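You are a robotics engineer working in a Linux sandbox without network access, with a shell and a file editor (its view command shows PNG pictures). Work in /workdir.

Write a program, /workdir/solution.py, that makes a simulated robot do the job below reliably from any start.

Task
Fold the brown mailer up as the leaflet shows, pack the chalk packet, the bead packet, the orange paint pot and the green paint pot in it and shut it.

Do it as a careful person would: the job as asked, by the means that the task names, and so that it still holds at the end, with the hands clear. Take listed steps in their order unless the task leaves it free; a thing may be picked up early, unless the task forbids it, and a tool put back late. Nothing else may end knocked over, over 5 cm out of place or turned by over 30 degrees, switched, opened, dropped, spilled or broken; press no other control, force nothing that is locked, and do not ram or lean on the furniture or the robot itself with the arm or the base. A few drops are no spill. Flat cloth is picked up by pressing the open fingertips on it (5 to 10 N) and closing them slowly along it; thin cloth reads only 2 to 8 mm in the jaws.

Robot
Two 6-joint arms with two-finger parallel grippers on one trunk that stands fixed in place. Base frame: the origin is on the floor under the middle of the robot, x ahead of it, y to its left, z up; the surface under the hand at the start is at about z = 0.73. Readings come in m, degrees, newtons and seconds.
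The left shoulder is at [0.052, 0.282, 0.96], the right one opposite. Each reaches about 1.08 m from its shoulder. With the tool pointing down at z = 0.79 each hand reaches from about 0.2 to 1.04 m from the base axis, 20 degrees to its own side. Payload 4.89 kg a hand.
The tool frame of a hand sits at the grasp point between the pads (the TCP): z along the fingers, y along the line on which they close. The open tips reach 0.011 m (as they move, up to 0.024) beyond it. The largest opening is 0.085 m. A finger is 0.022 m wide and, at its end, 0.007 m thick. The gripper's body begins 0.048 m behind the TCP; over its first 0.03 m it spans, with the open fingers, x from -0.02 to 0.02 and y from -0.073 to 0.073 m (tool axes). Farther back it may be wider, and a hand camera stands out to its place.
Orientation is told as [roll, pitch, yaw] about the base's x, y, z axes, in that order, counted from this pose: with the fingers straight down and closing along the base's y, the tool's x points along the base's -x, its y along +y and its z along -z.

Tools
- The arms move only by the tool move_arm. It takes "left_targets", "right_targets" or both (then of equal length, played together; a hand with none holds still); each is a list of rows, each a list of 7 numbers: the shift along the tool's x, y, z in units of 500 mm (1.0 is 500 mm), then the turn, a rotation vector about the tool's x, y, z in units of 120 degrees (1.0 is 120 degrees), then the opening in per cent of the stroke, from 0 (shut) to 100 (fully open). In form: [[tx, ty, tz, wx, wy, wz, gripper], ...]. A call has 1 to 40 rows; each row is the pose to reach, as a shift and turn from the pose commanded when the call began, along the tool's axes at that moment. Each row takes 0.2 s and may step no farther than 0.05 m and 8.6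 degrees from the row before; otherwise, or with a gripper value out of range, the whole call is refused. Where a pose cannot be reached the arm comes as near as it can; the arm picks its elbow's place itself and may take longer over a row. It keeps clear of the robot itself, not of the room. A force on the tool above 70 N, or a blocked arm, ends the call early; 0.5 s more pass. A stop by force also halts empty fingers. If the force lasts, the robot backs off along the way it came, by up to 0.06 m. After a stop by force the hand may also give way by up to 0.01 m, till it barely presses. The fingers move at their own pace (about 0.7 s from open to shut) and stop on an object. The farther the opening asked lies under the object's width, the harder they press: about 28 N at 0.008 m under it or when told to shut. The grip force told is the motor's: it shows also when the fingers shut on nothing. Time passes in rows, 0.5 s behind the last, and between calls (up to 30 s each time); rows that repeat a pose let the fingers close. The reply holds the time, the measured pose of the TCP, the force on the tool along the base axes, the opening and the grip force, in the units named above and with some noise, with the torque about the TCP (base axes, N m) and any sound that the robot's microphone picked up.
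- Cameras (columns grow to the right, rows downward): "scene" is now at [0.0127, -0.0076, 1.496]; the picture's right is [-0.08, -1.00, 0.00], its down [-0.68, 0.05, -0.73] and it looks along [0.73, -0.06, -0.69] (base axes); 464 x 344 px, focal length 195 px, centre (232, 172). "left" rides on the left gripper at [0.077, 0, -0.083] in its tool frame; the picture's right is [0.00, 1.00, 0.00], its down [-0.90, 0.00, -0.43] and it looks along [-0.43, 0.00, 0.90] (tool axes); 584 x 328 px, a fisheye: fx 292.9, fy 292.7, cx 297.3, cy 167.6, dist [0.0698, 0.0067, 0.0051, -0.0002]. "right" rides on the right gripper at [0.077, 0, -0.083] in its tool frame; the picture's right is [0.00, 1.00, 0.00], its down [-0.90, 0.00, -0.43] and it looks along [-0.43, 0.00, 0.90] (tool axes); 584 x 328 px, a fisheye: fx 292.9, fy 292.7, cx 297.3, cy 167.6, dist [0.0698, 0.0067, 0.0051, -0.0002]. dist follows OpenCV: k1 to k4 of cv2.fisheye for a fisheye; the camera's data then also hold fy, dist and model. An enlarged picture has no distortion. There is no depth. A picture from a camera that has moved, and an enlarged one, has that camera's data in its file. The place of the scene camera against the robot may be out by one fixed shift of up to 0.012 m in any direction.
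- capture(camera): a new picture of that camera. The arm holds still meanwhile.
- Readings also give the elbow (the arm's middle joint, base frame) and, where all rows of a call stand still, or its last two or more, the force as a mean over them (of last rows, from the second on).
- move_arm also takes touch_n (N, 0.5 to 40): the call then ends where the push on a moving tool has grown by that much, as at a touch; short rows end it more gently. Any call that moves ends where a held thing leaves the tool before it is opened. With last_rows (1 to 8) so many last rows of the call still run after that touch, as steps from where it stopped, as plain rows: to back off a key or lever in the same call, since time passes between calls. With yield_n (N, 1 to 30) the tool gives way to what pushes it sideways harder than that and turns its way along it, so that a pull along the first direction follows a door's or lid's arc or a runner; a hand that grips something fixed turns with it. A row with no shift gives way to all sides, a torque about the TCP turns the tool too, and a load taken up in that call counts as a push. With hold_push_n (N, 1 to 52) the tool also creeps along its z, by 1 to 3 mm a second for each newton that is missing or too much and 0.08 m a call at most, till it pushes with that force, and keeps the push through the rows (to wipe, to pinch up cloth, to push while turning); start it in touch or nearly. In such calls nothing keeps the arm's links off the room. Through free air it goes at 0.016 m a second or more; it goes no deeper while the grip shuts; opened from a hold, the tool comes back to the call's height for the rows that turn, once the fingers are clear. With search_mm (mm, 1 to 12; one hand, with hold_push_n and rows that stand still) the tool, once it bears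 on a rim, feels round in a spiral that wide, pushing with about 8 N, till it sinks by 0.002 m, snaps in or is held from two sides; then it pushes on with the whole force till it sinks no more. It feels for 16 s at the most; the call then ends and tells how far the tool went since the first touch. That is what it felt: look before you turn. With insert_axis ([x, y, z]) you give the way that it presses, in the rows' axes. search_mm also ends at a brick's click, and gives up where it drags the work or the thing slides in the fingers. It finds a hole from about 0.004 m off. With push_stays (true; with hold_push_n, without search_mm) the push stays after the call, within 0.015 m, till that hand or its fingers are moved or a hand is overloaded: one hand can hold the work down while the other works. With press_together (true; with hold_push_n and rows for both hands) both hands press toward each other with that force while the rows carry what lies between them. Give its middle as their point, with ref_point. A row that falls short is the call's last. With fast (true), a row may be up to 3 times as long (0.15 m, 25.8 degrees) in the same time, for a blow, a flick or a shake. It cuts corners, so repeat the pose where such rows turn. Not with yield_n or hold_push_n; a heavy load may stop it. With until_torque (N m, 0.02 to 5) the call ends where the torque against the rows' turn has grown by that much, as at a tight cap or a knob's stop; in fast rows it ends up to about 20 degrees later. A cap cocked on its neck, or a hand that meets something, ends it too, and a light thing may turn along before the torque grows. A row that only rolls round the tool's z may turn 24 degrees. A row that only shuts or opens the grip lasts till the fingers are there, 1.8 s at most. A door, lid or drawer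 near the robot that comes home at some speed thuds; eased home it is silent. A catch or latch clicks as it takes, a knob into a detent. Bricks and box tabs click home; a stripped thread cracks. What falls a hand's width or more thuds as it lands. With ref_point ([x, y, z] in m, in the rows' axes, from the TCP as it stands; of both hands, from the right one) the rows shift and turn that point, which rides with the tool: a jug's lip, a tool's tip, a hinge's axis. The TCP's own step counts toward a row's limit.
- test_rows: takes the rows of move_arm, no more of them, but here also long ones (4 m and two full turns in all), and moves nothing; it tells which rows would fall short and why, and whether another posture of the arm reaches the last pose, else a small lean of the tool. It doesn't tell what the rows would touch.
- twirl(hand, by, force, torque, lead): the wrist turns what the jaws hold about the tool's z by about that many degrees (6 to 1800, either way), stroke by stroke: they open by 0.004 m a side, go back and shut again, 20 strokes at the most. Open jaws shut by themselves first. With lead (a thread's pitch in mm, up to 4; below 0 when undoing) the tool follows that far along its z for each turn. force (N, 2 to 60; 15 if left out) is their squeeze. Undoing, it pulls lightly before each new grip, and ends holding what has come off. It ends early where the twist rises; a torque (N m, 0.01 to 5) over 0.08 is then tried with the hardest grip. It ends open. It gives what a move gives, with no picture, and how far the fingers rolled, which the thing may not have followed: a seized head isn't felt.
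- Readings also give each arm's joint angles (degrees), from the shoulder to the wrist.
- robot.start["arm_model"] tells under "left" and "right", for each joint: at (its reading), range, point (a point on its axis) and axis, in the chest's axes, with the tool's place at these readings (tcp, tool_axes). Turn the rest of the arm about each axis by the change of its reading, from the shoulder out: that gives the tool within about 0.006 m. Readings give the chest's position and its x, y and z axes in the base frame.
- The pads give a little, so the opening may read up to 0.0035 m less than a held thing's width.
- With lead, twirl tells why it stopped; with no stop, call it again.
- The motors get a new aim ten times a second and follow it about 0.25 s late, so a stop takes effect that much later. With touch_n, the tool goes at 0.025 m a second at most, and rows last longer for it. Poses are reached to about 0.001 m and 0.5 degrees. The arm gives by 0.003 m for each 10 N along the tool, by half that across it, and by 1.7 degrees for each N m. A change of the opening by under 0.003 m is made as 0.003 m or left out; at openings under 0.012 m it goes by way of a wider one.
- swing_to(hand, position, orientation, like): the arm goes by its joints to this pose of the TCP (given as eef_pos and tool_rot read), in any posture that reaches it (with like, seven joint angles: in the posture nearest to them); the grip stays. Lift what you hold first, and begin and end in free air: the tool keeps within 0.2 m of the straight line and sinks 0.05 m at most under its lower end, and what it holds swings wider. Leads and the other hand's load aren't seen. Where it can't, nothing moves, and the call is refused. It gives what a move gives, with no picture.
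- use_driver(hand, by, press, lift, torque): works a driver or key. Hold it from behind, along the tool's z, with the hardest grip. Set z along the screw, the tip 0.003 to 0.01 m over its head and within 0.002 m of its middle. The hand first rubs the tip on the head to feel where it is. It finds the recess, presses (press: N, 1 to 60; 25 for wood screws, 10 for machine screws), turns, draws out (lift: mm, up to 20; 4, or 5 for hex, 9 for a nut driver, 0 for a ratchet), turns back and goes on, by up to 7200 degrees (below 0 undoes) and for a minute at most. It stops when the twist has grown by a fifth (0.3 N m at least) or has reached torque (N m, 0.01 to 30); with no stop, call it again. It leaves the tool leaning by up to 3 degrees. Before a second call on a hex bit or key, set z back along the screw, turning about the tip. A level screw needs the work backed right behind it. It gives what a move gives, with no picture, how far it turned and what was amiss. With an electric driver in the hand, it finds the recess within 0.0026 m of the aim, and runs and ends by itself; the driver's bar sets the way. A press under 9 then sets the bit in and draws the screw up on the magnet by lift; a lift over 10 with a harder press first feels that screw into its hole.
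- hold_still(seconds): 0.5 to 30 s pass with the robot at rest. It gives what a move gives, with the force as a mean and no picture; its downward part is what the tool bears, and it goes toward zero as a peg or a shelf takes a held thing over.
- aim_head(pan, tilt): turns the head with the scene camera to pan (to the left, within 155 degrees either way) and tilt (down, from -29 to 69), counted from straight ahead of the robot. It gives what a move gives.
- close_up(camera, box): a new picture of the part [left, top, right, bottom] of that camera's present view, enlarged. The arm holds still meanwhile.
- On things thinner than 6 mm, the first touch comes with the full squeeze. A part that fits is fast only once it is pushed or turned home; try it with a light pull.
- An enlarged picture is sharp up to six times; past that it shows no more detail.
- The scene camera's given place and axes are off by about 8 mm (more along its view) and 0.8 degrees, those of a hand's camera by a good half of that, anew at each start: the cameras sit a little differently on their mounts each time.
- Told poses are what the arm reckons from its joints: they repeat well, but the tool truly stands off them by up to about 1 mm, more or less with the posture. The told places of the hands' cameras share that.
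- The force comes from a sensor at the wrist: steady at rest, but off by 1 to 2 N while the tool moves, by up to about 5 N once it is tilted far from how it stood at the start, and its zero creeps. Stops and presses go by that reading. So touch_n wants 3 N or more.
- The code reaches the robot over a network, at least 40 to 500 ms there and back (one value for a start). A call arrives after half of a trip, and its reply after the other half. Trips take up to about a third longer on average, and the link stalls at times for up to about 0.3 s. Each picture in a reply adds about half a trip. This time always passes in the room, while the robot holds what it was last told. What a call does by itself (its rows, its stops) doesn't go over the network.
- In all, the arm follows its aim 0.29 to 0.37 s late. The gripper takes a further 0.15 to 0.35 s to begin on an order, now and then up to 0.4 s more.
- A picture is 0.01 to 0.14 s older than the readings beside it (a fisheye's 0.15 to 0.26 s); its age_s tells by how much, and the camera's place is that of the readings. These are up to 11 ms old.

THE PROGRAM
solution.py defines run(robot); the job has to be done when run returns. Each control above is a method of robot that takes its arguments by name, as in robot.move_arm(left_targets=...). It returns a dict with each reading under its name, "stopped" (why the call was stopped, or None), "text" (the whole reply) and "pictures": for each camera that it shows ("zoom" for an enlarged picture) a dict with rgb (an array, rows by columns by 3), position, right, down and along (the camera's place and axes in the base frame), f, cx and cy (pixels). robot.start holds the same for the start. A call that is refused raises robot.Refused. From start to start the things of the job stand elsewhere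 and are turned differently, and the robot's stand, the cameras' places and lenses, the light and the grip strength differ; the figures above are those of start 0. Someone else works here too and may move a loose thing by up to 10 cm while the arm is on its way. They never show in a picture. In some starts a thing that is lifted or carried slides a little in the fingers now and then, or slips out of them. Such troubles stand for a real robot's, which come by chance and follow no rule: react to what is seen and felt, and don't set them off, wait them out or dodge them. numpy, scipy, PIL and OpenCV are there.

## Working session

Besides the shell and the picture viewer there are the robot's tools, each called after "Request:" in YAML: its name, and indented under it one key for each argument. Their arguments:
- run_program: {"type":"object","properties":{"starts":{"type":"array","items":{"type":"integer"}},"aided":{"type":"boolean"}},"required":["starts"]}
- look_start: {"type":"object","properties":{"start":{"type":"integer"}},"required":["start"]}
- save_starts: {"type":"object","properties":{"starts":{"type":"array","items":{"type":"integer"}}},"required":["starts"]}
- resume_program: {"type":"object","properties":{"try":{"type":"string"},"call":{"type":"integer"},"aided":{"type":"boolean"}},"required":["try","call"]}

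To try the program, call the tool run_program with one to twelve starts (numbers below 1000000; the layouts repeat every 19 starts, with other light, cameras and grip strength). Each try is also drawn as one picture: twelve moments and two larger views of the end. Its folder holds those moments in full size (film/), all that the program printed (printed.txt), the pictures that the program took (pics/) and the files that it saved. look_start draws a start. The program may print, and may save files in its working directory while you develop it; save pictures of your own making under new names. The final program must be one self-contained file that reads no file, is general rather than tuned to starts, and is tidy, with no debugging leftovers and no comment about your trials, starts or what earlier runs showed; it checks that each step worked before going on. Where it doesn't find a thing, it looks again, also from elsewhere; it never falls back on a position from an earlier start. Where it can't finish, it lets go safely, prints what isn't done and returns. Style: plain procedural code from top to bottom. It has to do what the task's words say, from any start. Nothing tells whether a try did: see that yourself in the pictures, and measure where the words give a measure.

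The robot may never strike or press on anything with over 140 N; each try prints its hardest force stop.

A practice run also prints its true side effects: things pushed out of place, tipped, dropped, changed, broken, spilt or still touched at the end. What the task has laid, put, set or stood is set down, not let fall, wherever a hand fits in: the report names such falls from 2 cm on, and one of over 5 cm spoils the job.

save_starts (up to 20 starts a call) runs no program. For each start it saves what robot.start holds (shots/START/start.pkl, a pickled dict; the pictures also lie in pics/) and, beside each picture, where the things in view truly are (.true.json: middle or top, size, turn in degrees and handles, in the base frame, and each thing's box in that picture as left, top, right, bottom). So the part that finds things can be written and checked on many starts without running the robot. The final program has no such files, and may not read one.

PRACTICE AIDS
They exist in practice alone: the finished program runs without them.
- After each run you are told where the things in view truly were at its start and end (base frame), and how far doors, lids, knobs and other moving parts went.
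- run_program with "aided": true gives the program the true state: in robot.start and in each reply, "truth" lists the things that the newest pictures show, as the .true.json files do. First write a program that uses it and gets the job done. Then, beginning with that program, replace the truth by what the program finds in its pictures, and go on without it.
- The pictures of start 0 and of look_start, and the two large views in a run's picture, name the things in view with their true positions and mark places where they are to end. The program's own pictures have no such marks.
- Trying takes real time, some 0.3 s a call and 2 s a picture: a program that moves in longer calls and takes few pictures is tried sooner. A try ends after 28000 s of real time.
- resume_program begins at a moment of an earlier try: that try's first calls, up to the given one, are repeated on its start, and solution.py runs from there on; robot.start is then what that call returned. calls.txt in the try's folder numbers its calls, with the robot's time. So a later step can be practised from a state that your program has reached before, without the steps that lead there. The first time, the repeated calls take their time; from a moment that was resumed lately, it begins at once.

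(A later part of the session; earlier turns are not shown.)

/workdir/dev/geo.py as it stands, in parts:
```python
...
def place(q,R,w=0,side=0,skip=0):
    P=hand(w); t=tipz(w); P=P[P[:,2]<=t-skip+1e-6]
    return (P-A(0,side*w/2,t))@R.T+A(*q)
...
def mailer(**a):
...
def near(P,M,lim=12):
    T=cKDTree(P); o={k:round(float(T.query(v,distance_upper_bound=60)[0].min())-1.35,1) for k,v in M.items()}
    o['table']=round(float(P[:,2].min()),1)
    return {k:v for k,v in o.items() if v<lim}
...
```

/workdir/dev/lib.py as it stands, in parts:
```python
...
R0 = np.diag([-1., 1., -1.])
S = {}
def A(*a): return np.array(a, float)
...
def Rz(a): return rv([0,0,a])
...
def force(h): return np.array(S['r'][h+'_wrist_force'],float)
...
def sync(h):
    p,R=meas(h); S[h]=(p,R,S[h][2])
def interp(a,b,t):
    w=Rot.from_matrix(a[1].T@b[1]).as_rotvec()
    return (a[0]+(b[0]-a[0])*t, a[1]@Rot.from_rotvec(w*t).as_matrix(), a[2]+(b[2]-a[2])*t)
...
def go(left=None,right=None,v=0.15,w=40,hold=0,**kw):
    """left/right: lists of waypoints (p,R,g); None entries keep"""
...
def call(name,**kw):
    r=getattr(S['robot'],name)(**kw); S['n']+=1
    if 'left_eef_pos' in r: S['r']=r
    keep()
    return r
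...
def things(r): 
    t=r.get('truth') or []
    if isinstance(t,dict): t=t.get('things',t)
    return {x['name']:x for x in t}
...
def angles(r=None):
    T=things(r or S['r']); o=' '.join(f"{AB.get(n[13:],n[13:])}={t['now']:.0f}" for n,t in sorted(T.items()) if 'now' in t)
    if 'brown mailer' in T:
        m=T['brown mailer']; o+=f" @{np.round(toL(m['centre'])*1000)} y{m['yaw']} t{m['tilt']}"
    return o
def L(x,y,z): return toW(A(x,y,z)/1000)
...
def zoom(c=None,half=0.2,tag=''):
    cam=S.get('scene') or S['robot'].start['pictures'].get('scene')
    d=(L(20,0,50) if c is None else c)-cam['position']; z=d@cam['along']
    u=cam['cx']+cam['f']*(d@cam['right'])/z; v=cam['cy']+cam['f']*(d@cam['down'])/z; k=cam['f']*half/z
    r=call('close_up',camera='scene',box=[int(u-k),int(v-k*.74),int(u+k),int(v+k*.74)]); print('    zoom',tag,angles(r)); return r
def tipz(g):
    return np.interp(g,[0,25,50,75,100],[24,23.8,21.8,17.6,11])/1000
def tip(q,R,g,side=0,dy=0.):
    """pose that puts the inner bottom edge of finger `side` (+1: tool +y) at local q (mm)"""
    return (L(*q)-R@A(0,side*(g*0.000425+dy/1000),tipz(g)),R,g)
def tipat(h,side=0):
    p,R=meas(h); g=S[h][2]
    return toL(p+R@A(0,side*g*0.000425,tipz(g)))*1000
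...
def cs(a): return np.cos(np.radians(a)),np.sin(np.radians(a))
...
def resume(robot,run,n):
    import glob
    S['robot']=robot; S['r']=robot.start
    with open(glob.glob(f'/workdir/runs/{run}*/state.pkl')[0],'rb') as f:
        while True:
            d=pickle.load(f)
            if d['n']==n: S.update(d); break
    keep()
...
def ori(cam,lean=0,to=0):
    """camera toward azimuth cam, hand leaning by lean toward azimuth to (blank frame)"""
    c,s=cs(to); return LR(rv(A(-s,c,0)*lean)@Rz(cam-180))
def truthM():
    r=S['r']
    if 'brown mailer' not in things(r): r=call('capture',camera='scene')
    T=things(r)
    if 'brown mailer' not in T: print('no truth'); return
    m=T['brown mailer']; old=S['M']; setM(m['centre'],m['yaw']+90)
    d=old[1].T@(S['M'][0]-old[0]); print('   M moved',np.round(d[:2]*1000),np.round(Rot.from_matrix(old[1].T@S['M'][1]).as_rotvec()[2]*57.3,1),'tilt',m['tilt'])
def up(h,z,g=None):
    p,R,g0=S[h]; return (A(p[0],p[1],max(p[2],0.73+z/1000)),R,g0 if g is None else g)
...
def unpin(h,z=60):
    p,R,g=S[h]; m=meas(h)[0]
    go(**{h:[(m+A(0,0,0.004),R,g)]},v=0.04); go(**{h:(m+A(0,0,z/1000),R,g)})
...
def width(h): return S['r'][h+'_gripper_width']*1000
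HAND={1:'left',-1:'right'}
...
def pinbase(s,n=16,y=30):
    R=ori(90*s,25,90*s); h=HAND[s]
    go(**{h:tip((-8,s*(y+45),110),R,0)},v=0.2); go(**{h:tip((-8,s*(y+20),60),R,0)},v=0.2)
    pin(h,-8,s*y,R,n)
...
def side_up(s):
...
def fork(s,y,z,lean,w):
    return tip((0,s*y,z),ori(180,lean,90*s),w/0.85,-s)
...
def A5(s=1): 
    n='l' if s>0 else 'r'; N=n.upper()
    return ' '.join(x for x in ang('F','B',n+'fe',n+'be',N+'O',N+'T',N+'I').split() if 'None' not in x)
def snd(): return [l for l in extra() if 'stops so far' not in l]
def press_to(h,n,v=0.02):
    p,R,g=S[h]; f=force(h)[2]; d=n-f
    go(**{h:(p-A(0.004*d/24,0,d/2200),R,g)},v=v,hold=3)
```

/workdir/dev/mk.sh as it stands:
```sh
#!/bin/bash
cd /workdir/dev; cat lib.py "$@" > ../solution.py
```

Request:
resume_program:
  try: "027_start17"
  call: 108
  aided: true

```text
start 17: the program ran to its end; ended at 380 s after 20 calls; force stops 0; side effects: none; picture: runs/036_start17/film.png
truly, at the start (base frame, m): brown mailer middle [0.696, 0.162, 0.731], turned -93.0 degrees; chalk packet middle [0.723, -0.224, 0.744], turned 45.0 degrees; brown mailer inside top [0.7, 0.162, 0.733], turned -93.0 degrees; bead packet middle [0.774, -0.173, 0.745], turned 45.0 degrees; orange paint pot middle [0.799, -0.299, 0.746], turned 45.0 degrees; green paint pot middle [0.85, -0.249, 0.746], turned 45.0 degrees; brown mailer front wall middle [0.605, 0.167, 0.731], turned to 0.0 degrees (shut 90.0, open 0.0); brown mailer left front ear middle [0.613, 0.281, 0.731], turned to -0.0 degrees (shut 90.0, open 0.0); brown mailer right front ear middle [0.599, 0.054, 0.731], turned to -0.0 degrees (shut 90.0, open 0.0); brown mailer left outer wall middle [0.704, 0.285, 0.731], turned to -0.0 degrees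 (shut 90.0, open 0.0); brown mailer left wall top middle [0.706, 0.321, 0.731], turned to 0.0 degrees (shut 90.0, open 0.0); brown mailer right outer wall middle [0.689, 0.039, 0.731], turned to -0.0 degrees (shut 90.0, open 0.0); brown mailer left inner wall middle [0.708, 0.356, 0.731], turned to 0.0 degrees (shut 90.0, open 0.0); brown mailer back wall middle [0.788, 0.156, 0.731], turned to -0.0 degrees (shut 90.0, open 0.0); brown mailer right wall top middle [0.687, 0.003, 0.731], turned to 0.0 degrees (shut 90.0, open 0.0); brown mailer left back ear middle [0.793, 0.27, 0.731], turned to 0.0 degrees (shut 90.0, open 0.0)
truly, at the end (base frame, m): brown mailer middle [0.677, 0.191, 0.731], turned -89.0 degrees; brown mailer inside top [0.681, 0.191, 0.733], turned -89.0 degrees; brown mailer left front ear middle [0.643, 0.278, 0.764], turned to 89.5 degrees (shut 90.0, open 0.0); brown mailer left inner wall middle [0.676, 0.275, 0.765], turned to 96.6 degrees (shut 90.0, open 0.0); brown mailer left outer wall middle [0.676, 0.282, 0.764], turned to 89.6 degrees (shut 90.0, open 0.0); brown mailer left wall top middle [0.676, 0.279, 0.797], turned to 82.7 degrees (shut 90.0, open 0.0); brown mailer left lid wing middle [0.762, 0.295, 0.849], turned to 0.1 degrees (shut 90.0, open 0.0); brown mailer front wall middle [0.617, 0.19, 0.764], turned to 88.0 degrees (shut 90.0, open 0.0); brown mailer lid middle [0.763, 0.192, 0.849], turned to -22.6 degrees (shut 90.0, open 0.0); brown mailer back wall middle [0.737, 0.192, 0.764], turned to 87.9 degrees (shut 90.0, open 0.0); brown mailer tuck flap middle [0.796, 0.192, 0.928], turned to 4.4 degrees (shut 90.0, open 0.0); brown mailer right lid wing middle [0.764, 0.088, 0.849], turned to 0.0 degrees (shut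 90.0, open 0.0); brown mailer right front ear middle [0.602, 0.082, 0.762], turned to -37.4 degrees (shut 90.0, open 0.0); brown mailer right back ear middle [0.754, 0.083, 0.762], turned to -36.4 degrees (shut 90.0, open 0.0); brown mailer right outer wall middle [0.678, 0.067, 0.732], turned to 0.2 degrees (shut 90.0, open 0.0); brown mailer right wall top middle [0.679, 0.032, 0.732], turned to -0.1 degrees (shut 90.0, open 0.0)
truly, parts that move: brown mailer front wall turns from 90 (shut) to 0 (open) degrees: 0 at the start, 0 to 88 on the way, 88 at the end; brown mailer left front ear turns from 90 (shut) to 0 (open) degrees: -0 at the start, -0 to 90 on the way, 89.5 at the end; brown mailer right front ear turns from 90 (shut) to 0 (open) degrees: -0 at the start, -37.5 to -0 on the way, -37.4 at the end; brown mailer left outer wall turns from 90 (shut) to 0 (open) degrees: -0 at the start, -0 to 90.4 on the way, 89.6 at the end; brown mailer left wall top turns from 90 (shut) to 0 (open) degrees: 0 at the start, 0 to 83.8 on the way, 82.7 at the end; brown mailer right outer wall turns from 90 (shut) to 0 (open) degrees: -0 at the start, -0 to 0.7 on the way, 0.2 at the end; brown mailer left inner wall turns from 90 (shut) to 0 (open) degrees: 0 at the start, 0 to 121.5 on the way, 96.6 at the end; brown mailer back wall turns from 90 (shut) to 0 (open) degrees: -0 at the start, -0 to 87.9 on the way, 87.9 at the end
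F=82.2 B=81.9 lfe=89.9 LO=90.4 LT=58.9 LI=120.6 [-2.   2.4 -1.2] 9.2 [] 111 RT=-0 @[-1.  2.  1.] y-90.0 t0
F=82.2 B=82.0 lfe=89.9 LO=90.4 LT=59.6 LI=120.0 [-0.3  1.2 -1. ] [-1.2 -2.  -0.8] [] 114
(59, 16) F=82.2 B=82.1 lfe=90.0 LO=90.4 LT=60.3 LI=119.3 [ 0.5  2.6 -1. ] [-1.2 -3.6 13.9] [18.4 97.4 71.8] [] 115
(50, 28) F=82.2 B=82.2 lfe=89.9 LO=90.3 LT=61.2 LI=118.4 [ 1.   2.7 -1.3] [ 1.9 -3.2 27.3] [18.2 96.5 71.3] [] 116
F=82.3 B=82.3 lfe=89.8 LO=90.3 LT=62.7 LI=117.0 []
6 F=82.6 B=82.6 lfe=89.6 LO=90.0 LT=67.5 LI=112.5 [-1.4  3.5 -1. ] [ 3.2 -4.4 35.2] 9.2 [17.6 96.6 70.6] [] 119
6 F=82.8 B=82.8 lfe=89.6 LO=90.0 LT=69.2 LI=110.8 [-1.9  3.5 -0.7] [ 3.1 -4.1 34.8] 9.2 [17.4 96.5 70.4] [] 120
   !! {'heard': 'click, click'}
9.4 F=87.7 B=87.6 lfe=89.5 LO=89.7 LT=80.6 LI=99.7 [-2.3  4.6 -0.8] [ 2.4 -4.5 33. ] 9.7 [17.3 96.6 69.5] ['heard: click, click'] 121
9.4 F=87.9 B=87.8 lfe=89.5 LO=89.7 LT=81.3 LI=99.0 [-2.8  4.8 -0.9] [ 2.  -4.6 32.9] 9.7 [17.1 96.6 69.4] [] 122
0 F=87.9 B=87.9 lfe=89.6 LO=90.0 LT=81.3 LI=99.0 [-2.8  4.1 -0.4] [ 1.6 -5.5 33. ] 9.7 [17.1 96.3 69.4] [] 123
9.4 F=88.0 B=87.9 lfe=89.5 LO=89.7 LT=82.7 LI=97.7 [-1.5  3.9 -1.5] [ 1.7 -4.3 32.6] 9.7 [16.9 96.8 69.2] [] 124
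13 F=88.0 B=87.9 lfe=89.5 LO=89.6 LT=83.8 LI=96.6 [-0.7  0.8 -1.5] [ 1.5 -2.3 32.6] 12.3 [16.7 97.4 69. ] [] 125
    zoom  B=88 F=88 lfe=90 LI=97 lw=0 LO=90 LT=84 Lid=-23 rbe=-36 rfe=-37 rw=0 RO=0 RT=-0 tuck flap=4 @[-2.  2.  4.] y-89.0 t1
F=88.0 B=87.9 lfe=89.5 LO=89.6 LT=82.7 LI=96.6 []
F=88.0 B=87.9 lfe=89.5 LO=89.6 LT=82.7 LI=96.6 [] 128
```

```bash
cd /workdir/dev
cat >> lib.py <<'EOF'
def ear(s,e,bmax=148,hold=5,z=13,r=42):
    h=HAND[s]; hx=e*59
    def on(b,r=r,off=0):
        if e>0: az=90+np.interp(b,[0,60,135],[-10,0,40]); R=ori(s*az,40,s*az)
        else: az=180-max(b,0); R=ori(s*az,14,s*az)
        Q=S['M'][1].T@R
        c,sn=cs(b); u=A(-e*sn,s*c,0); n=A(e*c,s*sn,0)
        d=1.35+7*abs(Q[:,1]@n)+10*abs(Q[:,0]@n)+off
        return tip(A(hx,s*87,z if e>0 else z-4)+u*r+n*d,R,0)
    if e>0: go(**{h:[on(0,130,55),on(0,r-5,55)]},v=0.15)
    else: W=on(0,r-5,55); go(**{h:[(W[0]+A(0,0,0.08),W[1],0),W]},v=0.15)
    go(**{h:[on(b) for b in np.linspace(0,bmax,10)]},v=0.06,hold=int(hold*5)); print('  ear',s,e,force(h),A5(s))
    if e>0: out=[on(b) for b in np.linspace(bmax,75,6)]+[on(75,r,25),on(75,r+10,70)]
    else: W=on(100,r-6); out=[on(b) for b in np.linspace(bmax,110,4)]+[W,(W[0]-W[1][:,2]*0.09,W[1],0)]
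    go(**{h:out},v=0.1,hold=1); print('   free',A5(s),S['n'])
def roll(s):
    h=HAND[s]; o=HAND[-s]
    def F(w,y=88): return tip((-24,s*y,22),ori(180,18,180),w/.85)
    go(**{h:[tip((0,s*260,130),ori(180,25,90*s),60),fork(s,215,75,50,55),fork(s,185,75,50,55)]},v=0.15)
    go(**{h:[fork(s,*k) for k in [(150,95,50,55),(115,107,50,55),(85,108,50,55),(58,99,50,55),(48,72.5,30,52),(53,48,10,41),(68,38,0,25),(78,36,0,15)]]},v=0.06,hold=2); print('fork',A5(s),force(h),width(h),S['n'])
    go(**{h:F(14)},v=0.05,hold=1); go(**{h:F(6)},hold=6); print(A5(s),force(h),width(h),snd(),S['n'],angles()[-30:])
    R=ori(180,43,-88*s)
    def P(z,n=0): p,_,_=tip((20,s*95,z+5),R,0); return (p-A(0.004*n/24,0,0),R,0)
    unpin(o,80); go(**{o:[tip((20,-s*10,110),R,0),P(85),P(72)]},v=0.15)
    go(**{o:P(46,35)},v=0.03,hold=5); print('press',A5(s),force(h),force(o),tipat(o).round(1),snd(),S['n'])
    for w in (9.4,3,9.4,3,9.4):
        r=go(**{h:F(w)},hold=15); print(w,A5(s),force(h),force(o),round(width(h),1),snd(),S['n'])
        if 'click' in r.get('heard',''): break
    go(**{o:[P(85),tip((20,-s*30,110),R,0)]},v=0.06); go(**{h:F(30)},hold=5); print(A5(s),snd(),S['n'])
    go(**{h:tip((-45,s*88,100),ori(180,18,180),30/.85)})
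EOF
cat > e6.py <<'EOF'
def run(robot):
    resume(robot,'036',128)
    go(left=tip((-45,88,100),ori(180,18,180),30/.85),right=tip((20,-100,130),ori(180,43,-90),0)); truthM()
    go(right=tip((60,-260,140),ori(-100,40,-100),0),left=tip((-8,80,130),ori(135,20,135),0),v=0.25)
    pinbase(1,y=15)
    ear(-1,1); go(right=tip((-60,-200,100),ori(-135,30,-120),0))
    ear(-1,-1); zoom(L(0,0,40),0.2)
    go(right=tip((0,-200,120),ori(-135,10,-90),0))
    side_up(-1)
    roll(-1); zoom(L(0,0,40),0.2)
EOF
./mk.sh e6.py
```

```text
(no output)
```

Request:
resume_program:
  try: "036_start17"
  call: 128
  aided: true

```text
start 17: the program ran to its end; ended at 520 s after 48 calls; force stops 0; side effects: kit right side is still touched; kit right inner is still touched; kit front is still touched; picture: runs/037_start17/film.png
truly, at the start (base frame, m): brown mailer middle [0.696, 0.162, 0.731], turned -93.0 degrees; chalk packet middle [0.723, -0.224, 0.744], turned 45.0 degrees; brown mailer inside top [0.7, 0.162, 0.733], turned -93.0 degrees; bead packet middle [0.774, -0.173, 0.745], turned 45.0 degrees; orange paint pot middle [0.799, -0.299, 0.746], turned 45.0 degrees; green paint pot middle [0.85, -0.249, 0.746], turned 45.0 degrees; brown mailer front wall middle [0.605, 0.167, 0.731], turned to 0.0 degrees (shut 90.0, open 0.0); brown mailer left front ear middle [0.613, 0.281, 0.731], turned to -0.0 degrees (shut 90.0, open 0.0); brown mailer right front ear middle [0.599, 0.054, 0.731], turned to -0.0 degrees (shut 90.0, open 0.0); brown mailer left outer wall middle [0.704, 0.285, 0.731], turned to -0.0 degrees (shut 90.0, open 0.0); brown mailer left wall top middle [0.706, 0.321, 0.731], turned to 0.0 degrees (shut 90.0, open 0.0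); brown mailer right outer wall middle [0.689, 0.039, 0.731], turned to -0.0 degrees (shut 90.0, open 0.0); brown mailer left inner wall middle [0.708, 0.356, 0.731], turned to 0.0 degrees (shut 90.0, open 0.0); brown mailer back wall middle [0.788, 0.156, 0.731], turned to -0.0 degrees (shut 90.0, open 0.0); brown mailer right wall top middle [0.687, 0.003, 0.731], turned to 0.0 degrees (shut 90.0, open 0.0); brown mailer left back ear middle [0.793, 0.27, 0.731], turned to 0.0 degrees (shut 90.0, open 0.0)
truly, at the end (base frame, m): brown mailer middle [0.634, 0.17, 0.774], turned -87.0 degrees; chalk packet middle [0.723, -0.224, 0.744], turned 45.0 degrees; brown mailer inside top [0.638, 0.17, 0.774], turned -87.0 degrees; bead packet middle [0.774, -0.173, 0.745], turned 45.0 degrees; orange paint pot middle [0.799, -0.299, 0.746], turned 45.0 degrees; green paint pot middle [0.85, -0.249, 0.746], turned 45.0 degrees; brown mailer right front ear middle [0.619, 0.094, 0.836], turned to 89.3 degrees (shut 90.0, open 0.0); brown mailer right inner wall middle [0.653, 0.111, 0.829], turned to 101.9 degrees (shut 90.0, open 0.0); brown mailer right wall top middle [0.663, 0.099, 0.857], turned to 49.3 degrees (shut 90.0, open 0.0); brown mailer right outer wall middle [0.651, 0.089, 0.826], turned to 87.8 degrees (shut 90.0, open 0.0); brown mailer right back ear middle [0.682, 0.092, 0.812], turned to 89.3 degrees (shut 90.0, open 0.0); brown mailer lid middle [0.757, 0.195, 0.847], turned to -25.8 degrees (shut 90.0, open 0.0); brown mailer left wall top middle [0.652, 0.271, 0.812], turned to 81.9 degrees (shut 90.0, open 0.0); brown mailer left lid wing middle [0.752, 0.296, 0.823], turned to 0.1 degrees (shut 90.0, open 0.0); brown mailer front wall middle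 [0.589, 0.18, 0.825], turned to 88.0 degrees (shut 90.0, open 0.0); brown mailer left inner wall middle [0.641, 0.26, 0.785], turned to 97.4 degrees (shut 90.0, open 0.0)
truly, parts that move: brown mailer front wall turns from 90 (shut) to 0 (open) degrees: 0 at the start, 0 to 88.2 on the way, 88 at the end; brown mailer left front ear turns from 90 (shut) to 0 (open) degrees: -0 at the start, -0 to 90 on the way, 89.5 at the end; brown mailer right front ear turns from 90 (shut) to 0 (open) degrees: -0 at the start, -37.5 to 148.7 on the way, 89.3 at the end; brown mailer left outer wall turns from 90 (shut) to 0 (open) degrees: -0 at the start, -0 to 90.4 on the way, 89.6 at the end; brown mailer left wall top turns from 90 (shut) to 0 (open) degrees: 0 at the start, 0 to 83.8 on the way, 81.9 at the end; brown mailer right outer wall turns from 90 (shut) to 0 (open) degrees: -0 at the start, -0 to 90.4 on the way, 87.8 at the end; brown mailer left inner wall turns from 90 (shut) to 0 (open) degrees: 0 at the start, 0 to 121.5 on the way, 97.4 at the end; brown mailer back wall turns from 90 (shut) to 0 (open) degrees: -0 at the start, -0 to 88.7 on the way, 88.1 at the end
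   M moved [-2.  2.] 1.0 tilt 0
   pin left 7.1 [ 3.8 -2.  15.3]
  ear -1 1 [-2.9 -2.2 -2.7] F=88.2 B=88.2 rfe=-37.4 rbe=145.8 RO=0.1 RT=-0.1 RI=-0.1
   free F=87.8 B=88.2 rfe=-37.4 rbe=85.3 RO=0.1 RT=-0.1 RI=-0.1 139
  ear -1 -1 [ 0.7 -1.   0.7] F=88.2 B=88.7 rfe=148.7 rbe=85.3 RO=0.1 RT=-0.1 RI=-0.1
   free F=88.2 B=88.7 rfe=87.1 rbe=68.6 RO=0.1 RT=-0.1 RI=-0.1 144
    zoom  B=89 F=88 lfe=90 LI=97 lw=0 LO=90 LT=82 Lid=-28 rbe=69 rfe=87 RI=-0 rw=-1 RO=0 RT=-0 @[0. 1. 1.] y-90.0 t0
   repin -0.1 [ 5.8 -1.7 25.3]
   scoop z -0.1 [-1.2 -7.   1.1] [ 0.4 -4.1  0.8] B=89 F=88 lfe=90 LI=97 lw=0 LO=90 LT=82 Lid=-28 rbe=69 rfe=87 RI=32 rw=-1 RO=0 RT=20 @[-1.  1.  1.] y-90.0 t0
grip 3.3 [-0.9  1.2 -0.4] B=89 F=88 lfe=90 LI=97 lw=0 LO=90 LT=82 Lid=-27 rbe=69 rfe=87 RI=63 rw=-1 RO=7 RT=20 @[-1.  1.  1.] y-90.0 t0
30 B=86 F=88 lfe=90 LI=97 lw=0 LO=90 LT=82 Lid=-27 rbe=80 rfe=87 RI=43 rw=-1 RO=35 RT=11 @[-1.  1.  1.] y-90.0 t0 [ 0.9  7.  -7.4]
60 B=87 F=88 lfe=90 LI=97 lw=0 LO=90 LT=82 Lid=-27 rbe=86 rfe=87 RI=24 rw=-1 RO=60 RT=6 @[-1.  1.  3.] y-90.0 t1 [  0.9   3.3 -10.7]
88 B=87 F=88 lfe=90 LI=97 lw=0 LO=90 LT=82 Lid=-27 rbe=89 rfe=89 RI=2 rw=-1 RO=85 RT=2 @[-1.  1.  5.] y-90.0 t2 [  1.   -1.7 -12.3]
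free B=88 F=88 lfe=90 LI=97 lw=0 LO=90 LT=82 Lid=-27 rbe=85 rfe=87 RI=22 rw=-1 RO=40 RT=8 @[-2.  2.  1.] y-90.0 t0 159
fork F=87.6 B=87.8 rfe=90.1 rbe=90.1 RO=90.4 RT=31.0 RI=132.2 [1.5 8.2 2.5] 16.5 161
   !!STOP stopped in row 3 (right hand): the held thing left the tool; the commanded pose is now the measured one
F=87.7 B=88.0 rfe=89.9 rbe=89.9 RO=90.4 RT=58.3 RI=121.2 [ 2.  -2.7  3.5] 9.2 [] 163 RT=58 @[-6. -2.  1.] y-90.0 t0
press F=87.8 B=88.0 rfe=90.0 rbe=90.0 RO=90.4 RT=60.6 RI=119.0 [ 0.8 -0.9  2.2] [ 1.9 -1.  17.8] [ 18.4 -94.6  70.8] [] 167
9.4 F=87.8 B=88.0 rfe=89.6 rbe=89.6 RO=89.9 RT=69.2 RI=109.6 [-2.6  0.9 -2. ] [ 2.3 -0.6 15.6] 10.3 [] 168
3 F=87.8 B=88.1 rfe=89.6 rbe=89.6 RO=90.0 RT=69.6 RI=110.4 [-0.2 -2.   2.4] [ 2.3 -0.2 15.6] 9.2 [] 169
9.4 F=87.9 B=88.1 rfe=89.6 rbe=89.6 RO=89.9 RT=69.2 RI=109.6 [-1.9 -2.7 -1.9] [ 1.9  0.  15.9] 10.3 [] 170
3 F=87.9 B=88.1 rfe=89.6 rbe=89.6 RO=90.0 RT=69.5 RI=110.6 [-3.8 -1.7 -1.7] [ 2.   0.1 15.4] 9.2 [] 171
9.4 F=87.9 B=88.1 rfe=89.6 rbe=89.6 RO=89.9 RT=69.3 RI=109.6 [-1.1  0.6 -1.9] [ 1.9 -0.6 15.5] 10.3 [] 172
F=88.0 B=88.1 rfe=89.4 rbe=89.4 RO=88.5 RT=53.4 RI=104.5 [] 174
    zoom  B=88 F=88 lfe=90 LI=97 lw=0 LO=90 LT=82 Lid=-26 rbe=89 rfe=89 RI=102 RO=88 RT=49 tuck flap=4 @[-43. -20.  44.] y-87.0 t26
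```

```bash
cd /workdir/dev; cat >> lib.py <<'EOF'
def pack(name,x,y,cam,w0,wobj,across):
    """across: world azimuth of closing axis"""
    h='right'; T=S['goods'][name]; c=A(*T['centre']); g=w0/.85
    az=(across+90-213+90)%180+213-90; R=Rz(az-180)@R0; zt=0.734+0.006+tipz(wobj/.85)
    go(right=[up(h,130),(A(c[0],c[1],0.88),R,g)],v=0.25); go(right=(A(c[0],c[1],zt),R,g),v=0.12)
    go(right=(None,None,(wobj-8)/.85),hold=6); print('  got',name,width(h),force(h))
    Q=ori(cam); p=L(x,y,0)
    go(right=[(A(c[0],c[1],0.87),R,None),(A(p[0],p[1],0.87),Q,None),(A(p[0],p[1],zt+0.006),Q,None)],v=0.2,hold=1); print('  over',width(h),force(h))
    go(right=(A(p[0],p[1],zt-0.002),Q,None),v=0.02,hold=2); print('  down',force(h))
    go(right=(None,None,(wobj+5)/.85),hold=4); go(right=(A(p[0],p[1],0.87),Q,None),v=0.12); print('  put',S['n'],snd())
EOF
cat > /tmp/s.py <<'EOF'
import sys; sys.path.insert(0,'/workdir/dev')
from geo import *
M=mailer(F=88,B=88,Lid=-27)
# gripper in the box, tips at z=8.7
for w in (40,46):
  for cam in (180,270):
    for x,y in ((0,0),(0,-25),(0,-32),(0,-40),(0,-50),(-10,-50),(-20,-45),(-25,0),(-30,0),(-33,0),(25,0),(30,0)):
        print(w,cam,x,y,{k:v for k,v in near(place((x,y,9),ori(cam),w),M,6).items() if k!='base'},end=' | ')
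    print()
EOF
python3 /tmp/s.py
```

```text
40 180 0 0 {} | 40 180 0 -25 {'rfe': 5.9, 'rbe': 5.9, 'RT': 0.2, 'RI': 0.2} | 40 180 0 -32 {'rfe': 0.2, 'rbe': 0.2, 'RO': 0.1, 'RT': 0.1, 'RI': -0.8} | 40 180 0 -40 {'rfe': -0.2, 'rbe': -0.2, 'RO': -0.6, 'RT': -0.2, 'RI': -0.4} | 40 180 0 -50 {'rfe': -0.5, 'rbe': -0.5, 'RO': -0.9, 'RT': -0.9, 'RI': -0.9} | 40 180 -10 -50 {'rfe': -0.6, 'rbe': -0.3, 'RO': -0.9, 'RT': -0.9, 'RI': -0.9} | 40 180 -20 -45 {'rfe': -0.6, 'rbe': 4.5, 'RO': -0.7, 'RT': -0.4, 'RI': -0.8} | 40 180 -25 0 {} | 40 180 -30 0 {} | 40 180 -33 0 {} | 40 180 25 0 {} | 40 180 30 0 {'Lid': 3.2} | 
40 270 0 0 {'F': 2.3, 'B': 2.3, 'Lid': 2.3} | 40 270 0 -25 {'F': 2.3, 'B': 2.3, 'Lid': 2.3} | 40 270 0 -32 {'F': 2.3, 'B': 2.3, 'Lid': 2.3} | 40 270 0 -40 {'F': 2.3, 'B': 2.3, 'Lid': 2.3} | 40 270 0 -50 {'F': 2.3, 'B': 2.3, 'Lid': 2.3} | 40 270 -10 -50 {'F': -0.7} | 40 270 -20 -45 {'F': -0.9} | 40 270 -25 0 {'F': -0.7} | 40 270 -30 0 {'F': -0.1} | 40 270 -33 0 {'F': -0.7} | 40 270 25 0 {'B': -0.7, 'Lid': -0.7} | 40 270 30 0 {'B': -0.1, 'Lid': -0.6} | 
46 180 0 0 {} | 46 180 0 -25 {'rfe': 3.3, 'rbe': 3.3, 'RO': 4.2, 'RT': -0.3, 'RI': -0.8} | 46 180 0 -32 {'rfe': 0.2, 'rbe': 0.2, 'RO': -0.2, 'RT': -0.7, 'RI': -0.7} | 46 180 0 -40 {'rfe': -0.3, 'rbe': -0.3, 'RO': -0.5, 'RT': -0.7, 'RI': -0.7} | 46 180 0 -50 {'rfe': -0.2, 'rbe': -0.2, 'RO': -0.6, 'RT': -0.4, 'RI': -0.4} | 46 180 -10 -50 {'rfe': -0.9, 'rbe': -0.7, 'RO': -0.6, 'RT': -0.4, 'RI': -0.4} | 46 180 -20 -45 {'rfe': -0.9, 'rbe': 4.6, 'RO': -0.6, 'RT': -0.9, 'RI': -0.9} | 46 180 -25 0 {} | 46 180 -30 0 {} | 46 180 -33 0 {} | 46 180 25 0 {} | 46 180 30 0 {'Lid': 2.7} | 
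46 270 0 0 {'F': 0.3, 'B': 0.3, 'Lid': 0.3} | 46 270 0 -25 {'F': 0.3, 'B': 0.3, 'Lid': 0.3} | 46 270 0 -32 {'F': 0.3, 'B': 0.3, 'Lid': 0.3} | 46 270 0 -40 {'F': 0.3, 'B': 0.3, 'Lid': 0.3} | 46 270 0 -50 {'F': 0.3, 'B': 0.3, 'Lid': 0.3} | 46 270 -10 -50 {'F': -0.7} | 46 270 -20 -45 {'F': -1.0} | 46 270 -25 0 {'F': -0.5} | 46 270 -30 0 {'F': -0.7} | 46 270 -33 0 {'F': -0.8} | 46 270 25 0 {'B': -0.4, 'Lid': -1.0} | 46 270 30 0 {'B': -0.8, 'Lid': -0.9} | 
```

```bash
cd /workdir/dev; cat > /tmp/s.py <<'EOF'
import sys; sys.path.insert(0,'/workdir/dev')
from geo import *
M=mailer(F=88,B=88,Lid=-22)
for lean in (10,14,18,22):
  for dz in (8,11):
    c,s=cs(lean); R=ori(180,lean,90)
    # low edge of the packet on the floor; tips dz above its bottom face
    for y in (44,49):
      lo=A(0,-y+20,2.7); q=lo+A(0,-c,s)*20+A(0,s,c)*dz
      print(lean,dz,y,q.round(1),[{k:v for k,v in near(place(q,R,w),M,8).items() if k in('RI','RT','base','Lid')} for w in (40,46)])
for x in (-30,22): print(near(place((x,0,12),ori(180),42),M,10))
EOF
python3 /tmp/s.py
```

```text
10 8 44 [  0.  -42.3  14.1] [{'base': 6.7, 'RT': -0.1, 'RI': -0.1}, {'base': 6.4, 'RT': -0.7, 'RI': -0.7}]
10 8 49 [  0.  -47.3  14.1] [{'base': 6.9, 'RT': -0.1, 'RI': -0.4}, {'base': 6.2, 'RT': -0.9, 'RI': -0.9}]
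10 11 44 [  0.  -41.8  17. ] [{'RT': 2.4, 'RI': 2.4}, {'RT': 0.7, 'RI': 0.7}]
10 11 49 [  0.  -46.8  17. ] [{'RT': -1.0, 'RI': -1.0}, {'RT': -1.0, 'RI': 0.1}]
14 8 44 [  0.  -41.5  15.3] [{'base': 6.1, 'RT': 4.8, 'RI': 4.8}, {'base': 5.5, 'RT': 4.3, 'RI': 4.3}]
14 8 49 [  0.  -46.5  15.3] [{'base': 6.2, 'RT': 2.5, 'RI': 2.5}, {'base': 5.5, 'RT': 0.2, 'RI': 0.2}]
14 11 44 [  0.  -40.7  18.2] [{'RT': 7.6, 'RI': 7.6}, {'RT': 6.5, 'RI': 6.5}]
14 11 49 [  0.  -45.7  18.2] [{'RT': 4.3, 'RI': 4.3}, {'RT': 3.1, 'RI': 3.1}]
18 8 44 [  0.  -40.5  16.5] [{'base': 5.4}, {'base': 4.7}]
18 8 49 [  0.  -45.5  16.5] [{'base': 5.5, 'RT': 7.9, 'RI': 7.6}, {'base': 4.8, 'RT': 6.0, 'RI': 4.6}]
18 11 44 [  0.  -39.6  19.3] [{}, {'base': 7.4}]
18 11 49 [  0.  -44.6  19.3] [{}, {'base': 7.5, 'RI': 5.7}]
22 8 44 [  0.  -39.5  17.6] [{'base': 4.8}, {'base': 3.8}]
22 8 49 [  0.  -44.5  17.6] [{'base': 4.8}, {'base': 4.0, 'RI': 7.0}]
22 11 44 [  0.  -38.4  20.4] [{'base': 7.7}, {'base': 6.5}]
22 11 49 [  0.  -43.4  20.4] [{'base': 7.6}, {'base': 6.5, 'RI': 7.9}]
{'base': 9.3}
{'base': 9.3, 'Lid': 7.0}
```

```bash
cd /workdir/dev; cat >> lib.py <<'EOF'
def pack(name,x,y,wobj,lean=0):
    h='right'; T=S['goods'][name]; c=A(*T['centre']); g=(wobj+22)/.85; dz=9
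    az=(T['yaw']+90-200+90)%180+200-90 if 'packet' in name else 200
    R=Rz(az-180)@R0; zt=0.734+dz/1000+tipz(wobj/.85)
    go(right=[up(h,150),(A(c[0],c[1],0.88),R,g)],v=0.25); sync(h); go(right=(A(c[0],c[1],zt),R,g),v=0.12)
    go(right=(None,None,(wobj-8)/.85),hold=6); print('  got',name,width(h),force(h))
    s=np.sign(y); Q=ori(180,lean,-90*s); co,si=cs(lean)
    q=A(x,y,2.7)+A(0,-s*20,0)*(lean>0)+A(0,s*co,si)*20*(lean>0)+A(0,-s*si,co)*dz
    def P(d,g=None): p,_,_=tip(q,Q,wobj/.85); return (p-Q[:,2]*d/1000,Q,g)
    go(right=[(A(c[0],c[1],0.87),R,None),P(105),P(6)],v=0.2,hold=1); print('  over',width(h),force(h))
    go(right=P(0),v=0.02,hold=2); print('  down',force(h))
    go(right=P(0,(wobj+6)/.85),hold=4); go(right=[P(20)],v=0.04); go(right=P(105),v=0.15); print('  put',S['n'],snd())
EOF
cat > e6.py <<'EOF'
def run(robot):
    resume(robot,'037',167); s=-1; h='right'; o='left'
    def F(w,y=88): return tip((-24,s*y,22),ori(180,18,180),w/.85)
    go(**{h:F(9.4)},hold=5)
    for n in (22,28,34,40):
        press_to(o,n); r=S['r']; print(n,A5(s),force(h),force(o),round(width(h),1),snd(),S['n'])
        if 'click' in r.get('heard',''): break
        r=go(**{h:F(6)},hold=8); print('  ',A5(s),snd())
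        if 'click' in r.get('heard',''): break
        r=go(**{h:F(9.4)},hold=8); print('  ',A5(s),snd())
        if 'click' in r.get('heard',''): break
    else: return
    unpin(o,30); go(left=[tip((20,30,110),S[o][1],0),(A(0.55,0.5,1.0),R0,0)],v=0.2)
    go(**{h:F(30)},hold=5); print(A5(s),snd(),S['n'])
    go(**{h:[tip((-45,s*88,100),ori(180,18,180),30/.85),(A(0.5,-0.4,1.0),R0,50)]},v=0.25)
    r=call('capture',camera='scene'); truthM()
    S['goods']=things(zoom(A(0.78,-0.24,0.74),0.2))
    pack('orange paint pot',-30,0,35); pack('green paint pot',22,0,35)
    pack('chalk packet',0,48,40,18); pack('bead packet',0,-48,40,18)
    go(right=(A(0.5,-0.3,1.0),R0,50),v=0.25); zoom(L(0,0,40),0.2); print(S['n'])
EOF
./mk.sh e6.py
```

```text
(no output)
```

Request:
resume_program:
  try: "037_start17"
  call: 167
  aided: true

```text
start 17: the program ran to its end; ended at 595 s after 46 calls; force stops 0; side effects: none; picture: runs/038_start17/film.png
truly, at the start (base frame, m): brown mailer middle [0.696, 0.162, 0.731], turned -93.0 degrees; chalk packet middle [0.723, -0.224, 0.744], turned 45.0 degrees; brown mailer inside top [0.7, 0.162, 0.733], turned -93.0 degrees; bead packet middle [0.774, -0.173, 0.745], turned 45.0 degrees; orange paint pot middle [0.799, -0.299, 0.746], turned 45.0 degrees; green paint pot middle [0.85, -0.249, 0.746], turned 45.0 degrees; brown mailer front wall middle [0.605, 0.167, 0.731], turned to 0.0 degrees (shut 90.0, open 0.0); brown mailer left front ear middle [0.613, 0.281, 0.731], turned to -0.0 degrees (shut 90.0, open 0.0); brown mailer right front ear middle [0.599, 0.054, 0.731], turned to -0.0 degrees (shut 90.0, open 0.0); brown mailer left outer wall middle [0.704, 0.285, 0.731], turned to -0.0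 degrees (shut 90.0, open 0.0); brown mailer left wall top middle [0.706, 0.321, 0.731], turned to 0.0 degrees (shut 90.0, open 0.0); brown mailer right outer wall middle [0.689, 0.039, 0.731], turned to -0.0 degrees (shut 90.0, open 0.0); brown mailer left inner wall middle [0.708, 0.356, 0.731], turned to 0.0 degrees (shut 90.0, open 0.0); brown mailer back wall middle [0.788, 0.156, 0.731], turned to -0.0 degrees (shut 90.0, open 0.0); brown mailer right wall top middle [0.687, 0.003, 0.731], turned to 0.0 degrees (shut 90.0, open 0.0); brown mailer left back ear middle [0.793, 0.27, 0.731], turned to 0.0 degrees (shut 90.0, open 0.0)
truly, at the end (base frame, m): brown mailer middle [0.669, 0.191, 0.731], turned -88.0 degrees; chalk packet middle [0.666, 0.236, 0.743], turned 91.0 degrees; brown mailer inside top [0.673, 0.191, 0.733], turned -88.0 degrees; bead packet middle [0.669, 0.144, 0.744], turned 91.0 degrees; orange paint pot middle [0.638, 0.189, 0.745], turned 27.0 degrees; green paint pot middle [0.693, 0.191, 0.745], turned 24.0 degrees; brown mailer left lid wing middle [0.752, 0.298, 0.848], turned to 0.1 degrees (shut 90.0, open 0.0); brown mailer left wall top middle [0.666, 0.279, 0.797], turned to 81.8 degrees (shut 90.0, open 0.0); brown mailer left front ear middle [0.633, 0.277, 0.763], turned to 89.5 degrees (shut 90.0, open 0.0); brown mailer left outer wall middle [0.666, 0.282, 0.764], turned to 89.6 degrees (shut 90.0, open 0.0); brown mailer left inner wall middle [0.666, 0.275, 0.765], turned to 97.5 degrees (shut 90.0, open 0.0); goods tray middle [0.774, -0.223, 0.736], turned 45.0 degrees; brown mailer tuck flap middle [0.792, 0.195, 0.926], turned to 4.4 degrees (shut 90.0, open 0.0); brown mailer front wall middle [0.61, 0.189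, 0.764], turned to 89.3 degrees (shut 90.0, open 0.0); brown mailer lid middle [0.755, 0.194, 0.848], turned to -26.0 degrees (shut 90.0, open 0.0); brown mailer back wall middle [0.729, 0.193, 0.764], turned to 89.2 degrees (shut 90.0, open 0.0)
truly, parts that move: brown mailer front wall turns from 90 (shut) to 0 (open) degrees: 0 at the start, 0 to 89.3 on the way, 89.3 at the end; brown mailer left front ear turns from 90 (shut) to 0 (open) degrees: -0 at the start, -0 to 89.5 on the way, 89.5 at the end; brown mailer right front ear turns from 90 (shut) to 0 (open) degrees: -0 at the start, -37.4 to 148.7 on the way, 89.5 at the end; brown mailer left outer wall turns from 90 (shut) to 0 (open) degrees: -0 at the start, -0 to 89.6 on the way, 89.6 at the end; brown mailer left wall top turns from 90 (shut) to 0 (open) degrees: 0 at the start, 0 to 82.7 on the way, 81.8 at the end; brown mailer right outer wall turns from 90 (shut) to 0 (open) degrees: -0 at the start, -0 to 90.4 on the way, 89.7 at the end; brown mailer left inner wall turns from 90 (shut) to 0 (open) degrees: 0 at the start, 0 to 97.5 on the way, 97.5 at the end; brown mailer back wall turns from 90 (shut) to 0 (open) degrees: -0 at the start, -0 to 89.2 on the way, 89.2 at the end
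22 F=87.8 B=88.0 rfe=89.6 rbe=89.6 RO=89.9 RT=69.3 RI=109.6 [-2.5  1.2 -1.9] [ 4.3 -0.7 21.8] 10.3 [] 169
   F=87.8 B=88.0 rfe=89.6 rbe=89.6 RO=90.0 RT=70.1 RI=110.0 []
   F=87.9 B=88.1 rfe=89.5 rbe=89.5 RO=89.7 RT=78.2 RI=102.0 []
   !! {'heard': 'click, click'}
28 F=89.1 B=88.9 rfe=89.6 rbe=89.6 RO=90.0 RT=80.3 RI=100.0 [-1.7 -0.3 -2. ] [ 5.7  0.1 26. ] 9.7 ['heard: click, click'] 172
F=89.2 B=89.1 rfe=89.5 rbe=89.5 RO=89.7 RT=78.8 RI=100.5 [] 176
   M moved [-9. -1.] 0.0 tilt 0
    zoom  B=89 F=89 lfe=90 LI=98 lw=0 LO=90 LT=82 Lid=-26 tuck flap=4 @[0. 0. 1.] y-89.0 t0
  got orange paint pot 35.2 [ 0.  -0.5 -0.5]
  over 35.2 [-0.3 -0.7 -0.4]
  down [-1.  -0.9  3.7]
  put 187 []
  got green paint pot 35.2 [ 0.5 -1.   3. ]
  over 35.2 [-0.1 -0.3 -0.5]
  down [0.1 0.2 2.7]
  put 195 []
  got chalk packet 40.0 [ 0.4 -0.6  0.2]
  over 40.0 [-0.3 -1.  -0.7]
  down [-0.5 -1.7  1.7]
  put 203 []
  got bead packet 39.199999999999996 [ 0.1 -0.2 -0.1]
  over 39.199999999999996 [ 0.2  0.7 -0.4]
  down [ 0.7 -1.1  2.1]
  put 211 []
    zoom  B=89 F=89 lfe=90 LI=98 lw=0 LO=90 LT=82 Lid=-26 tuck flap=4 @[1. 1. 1.] y-88.0 t0
213
```

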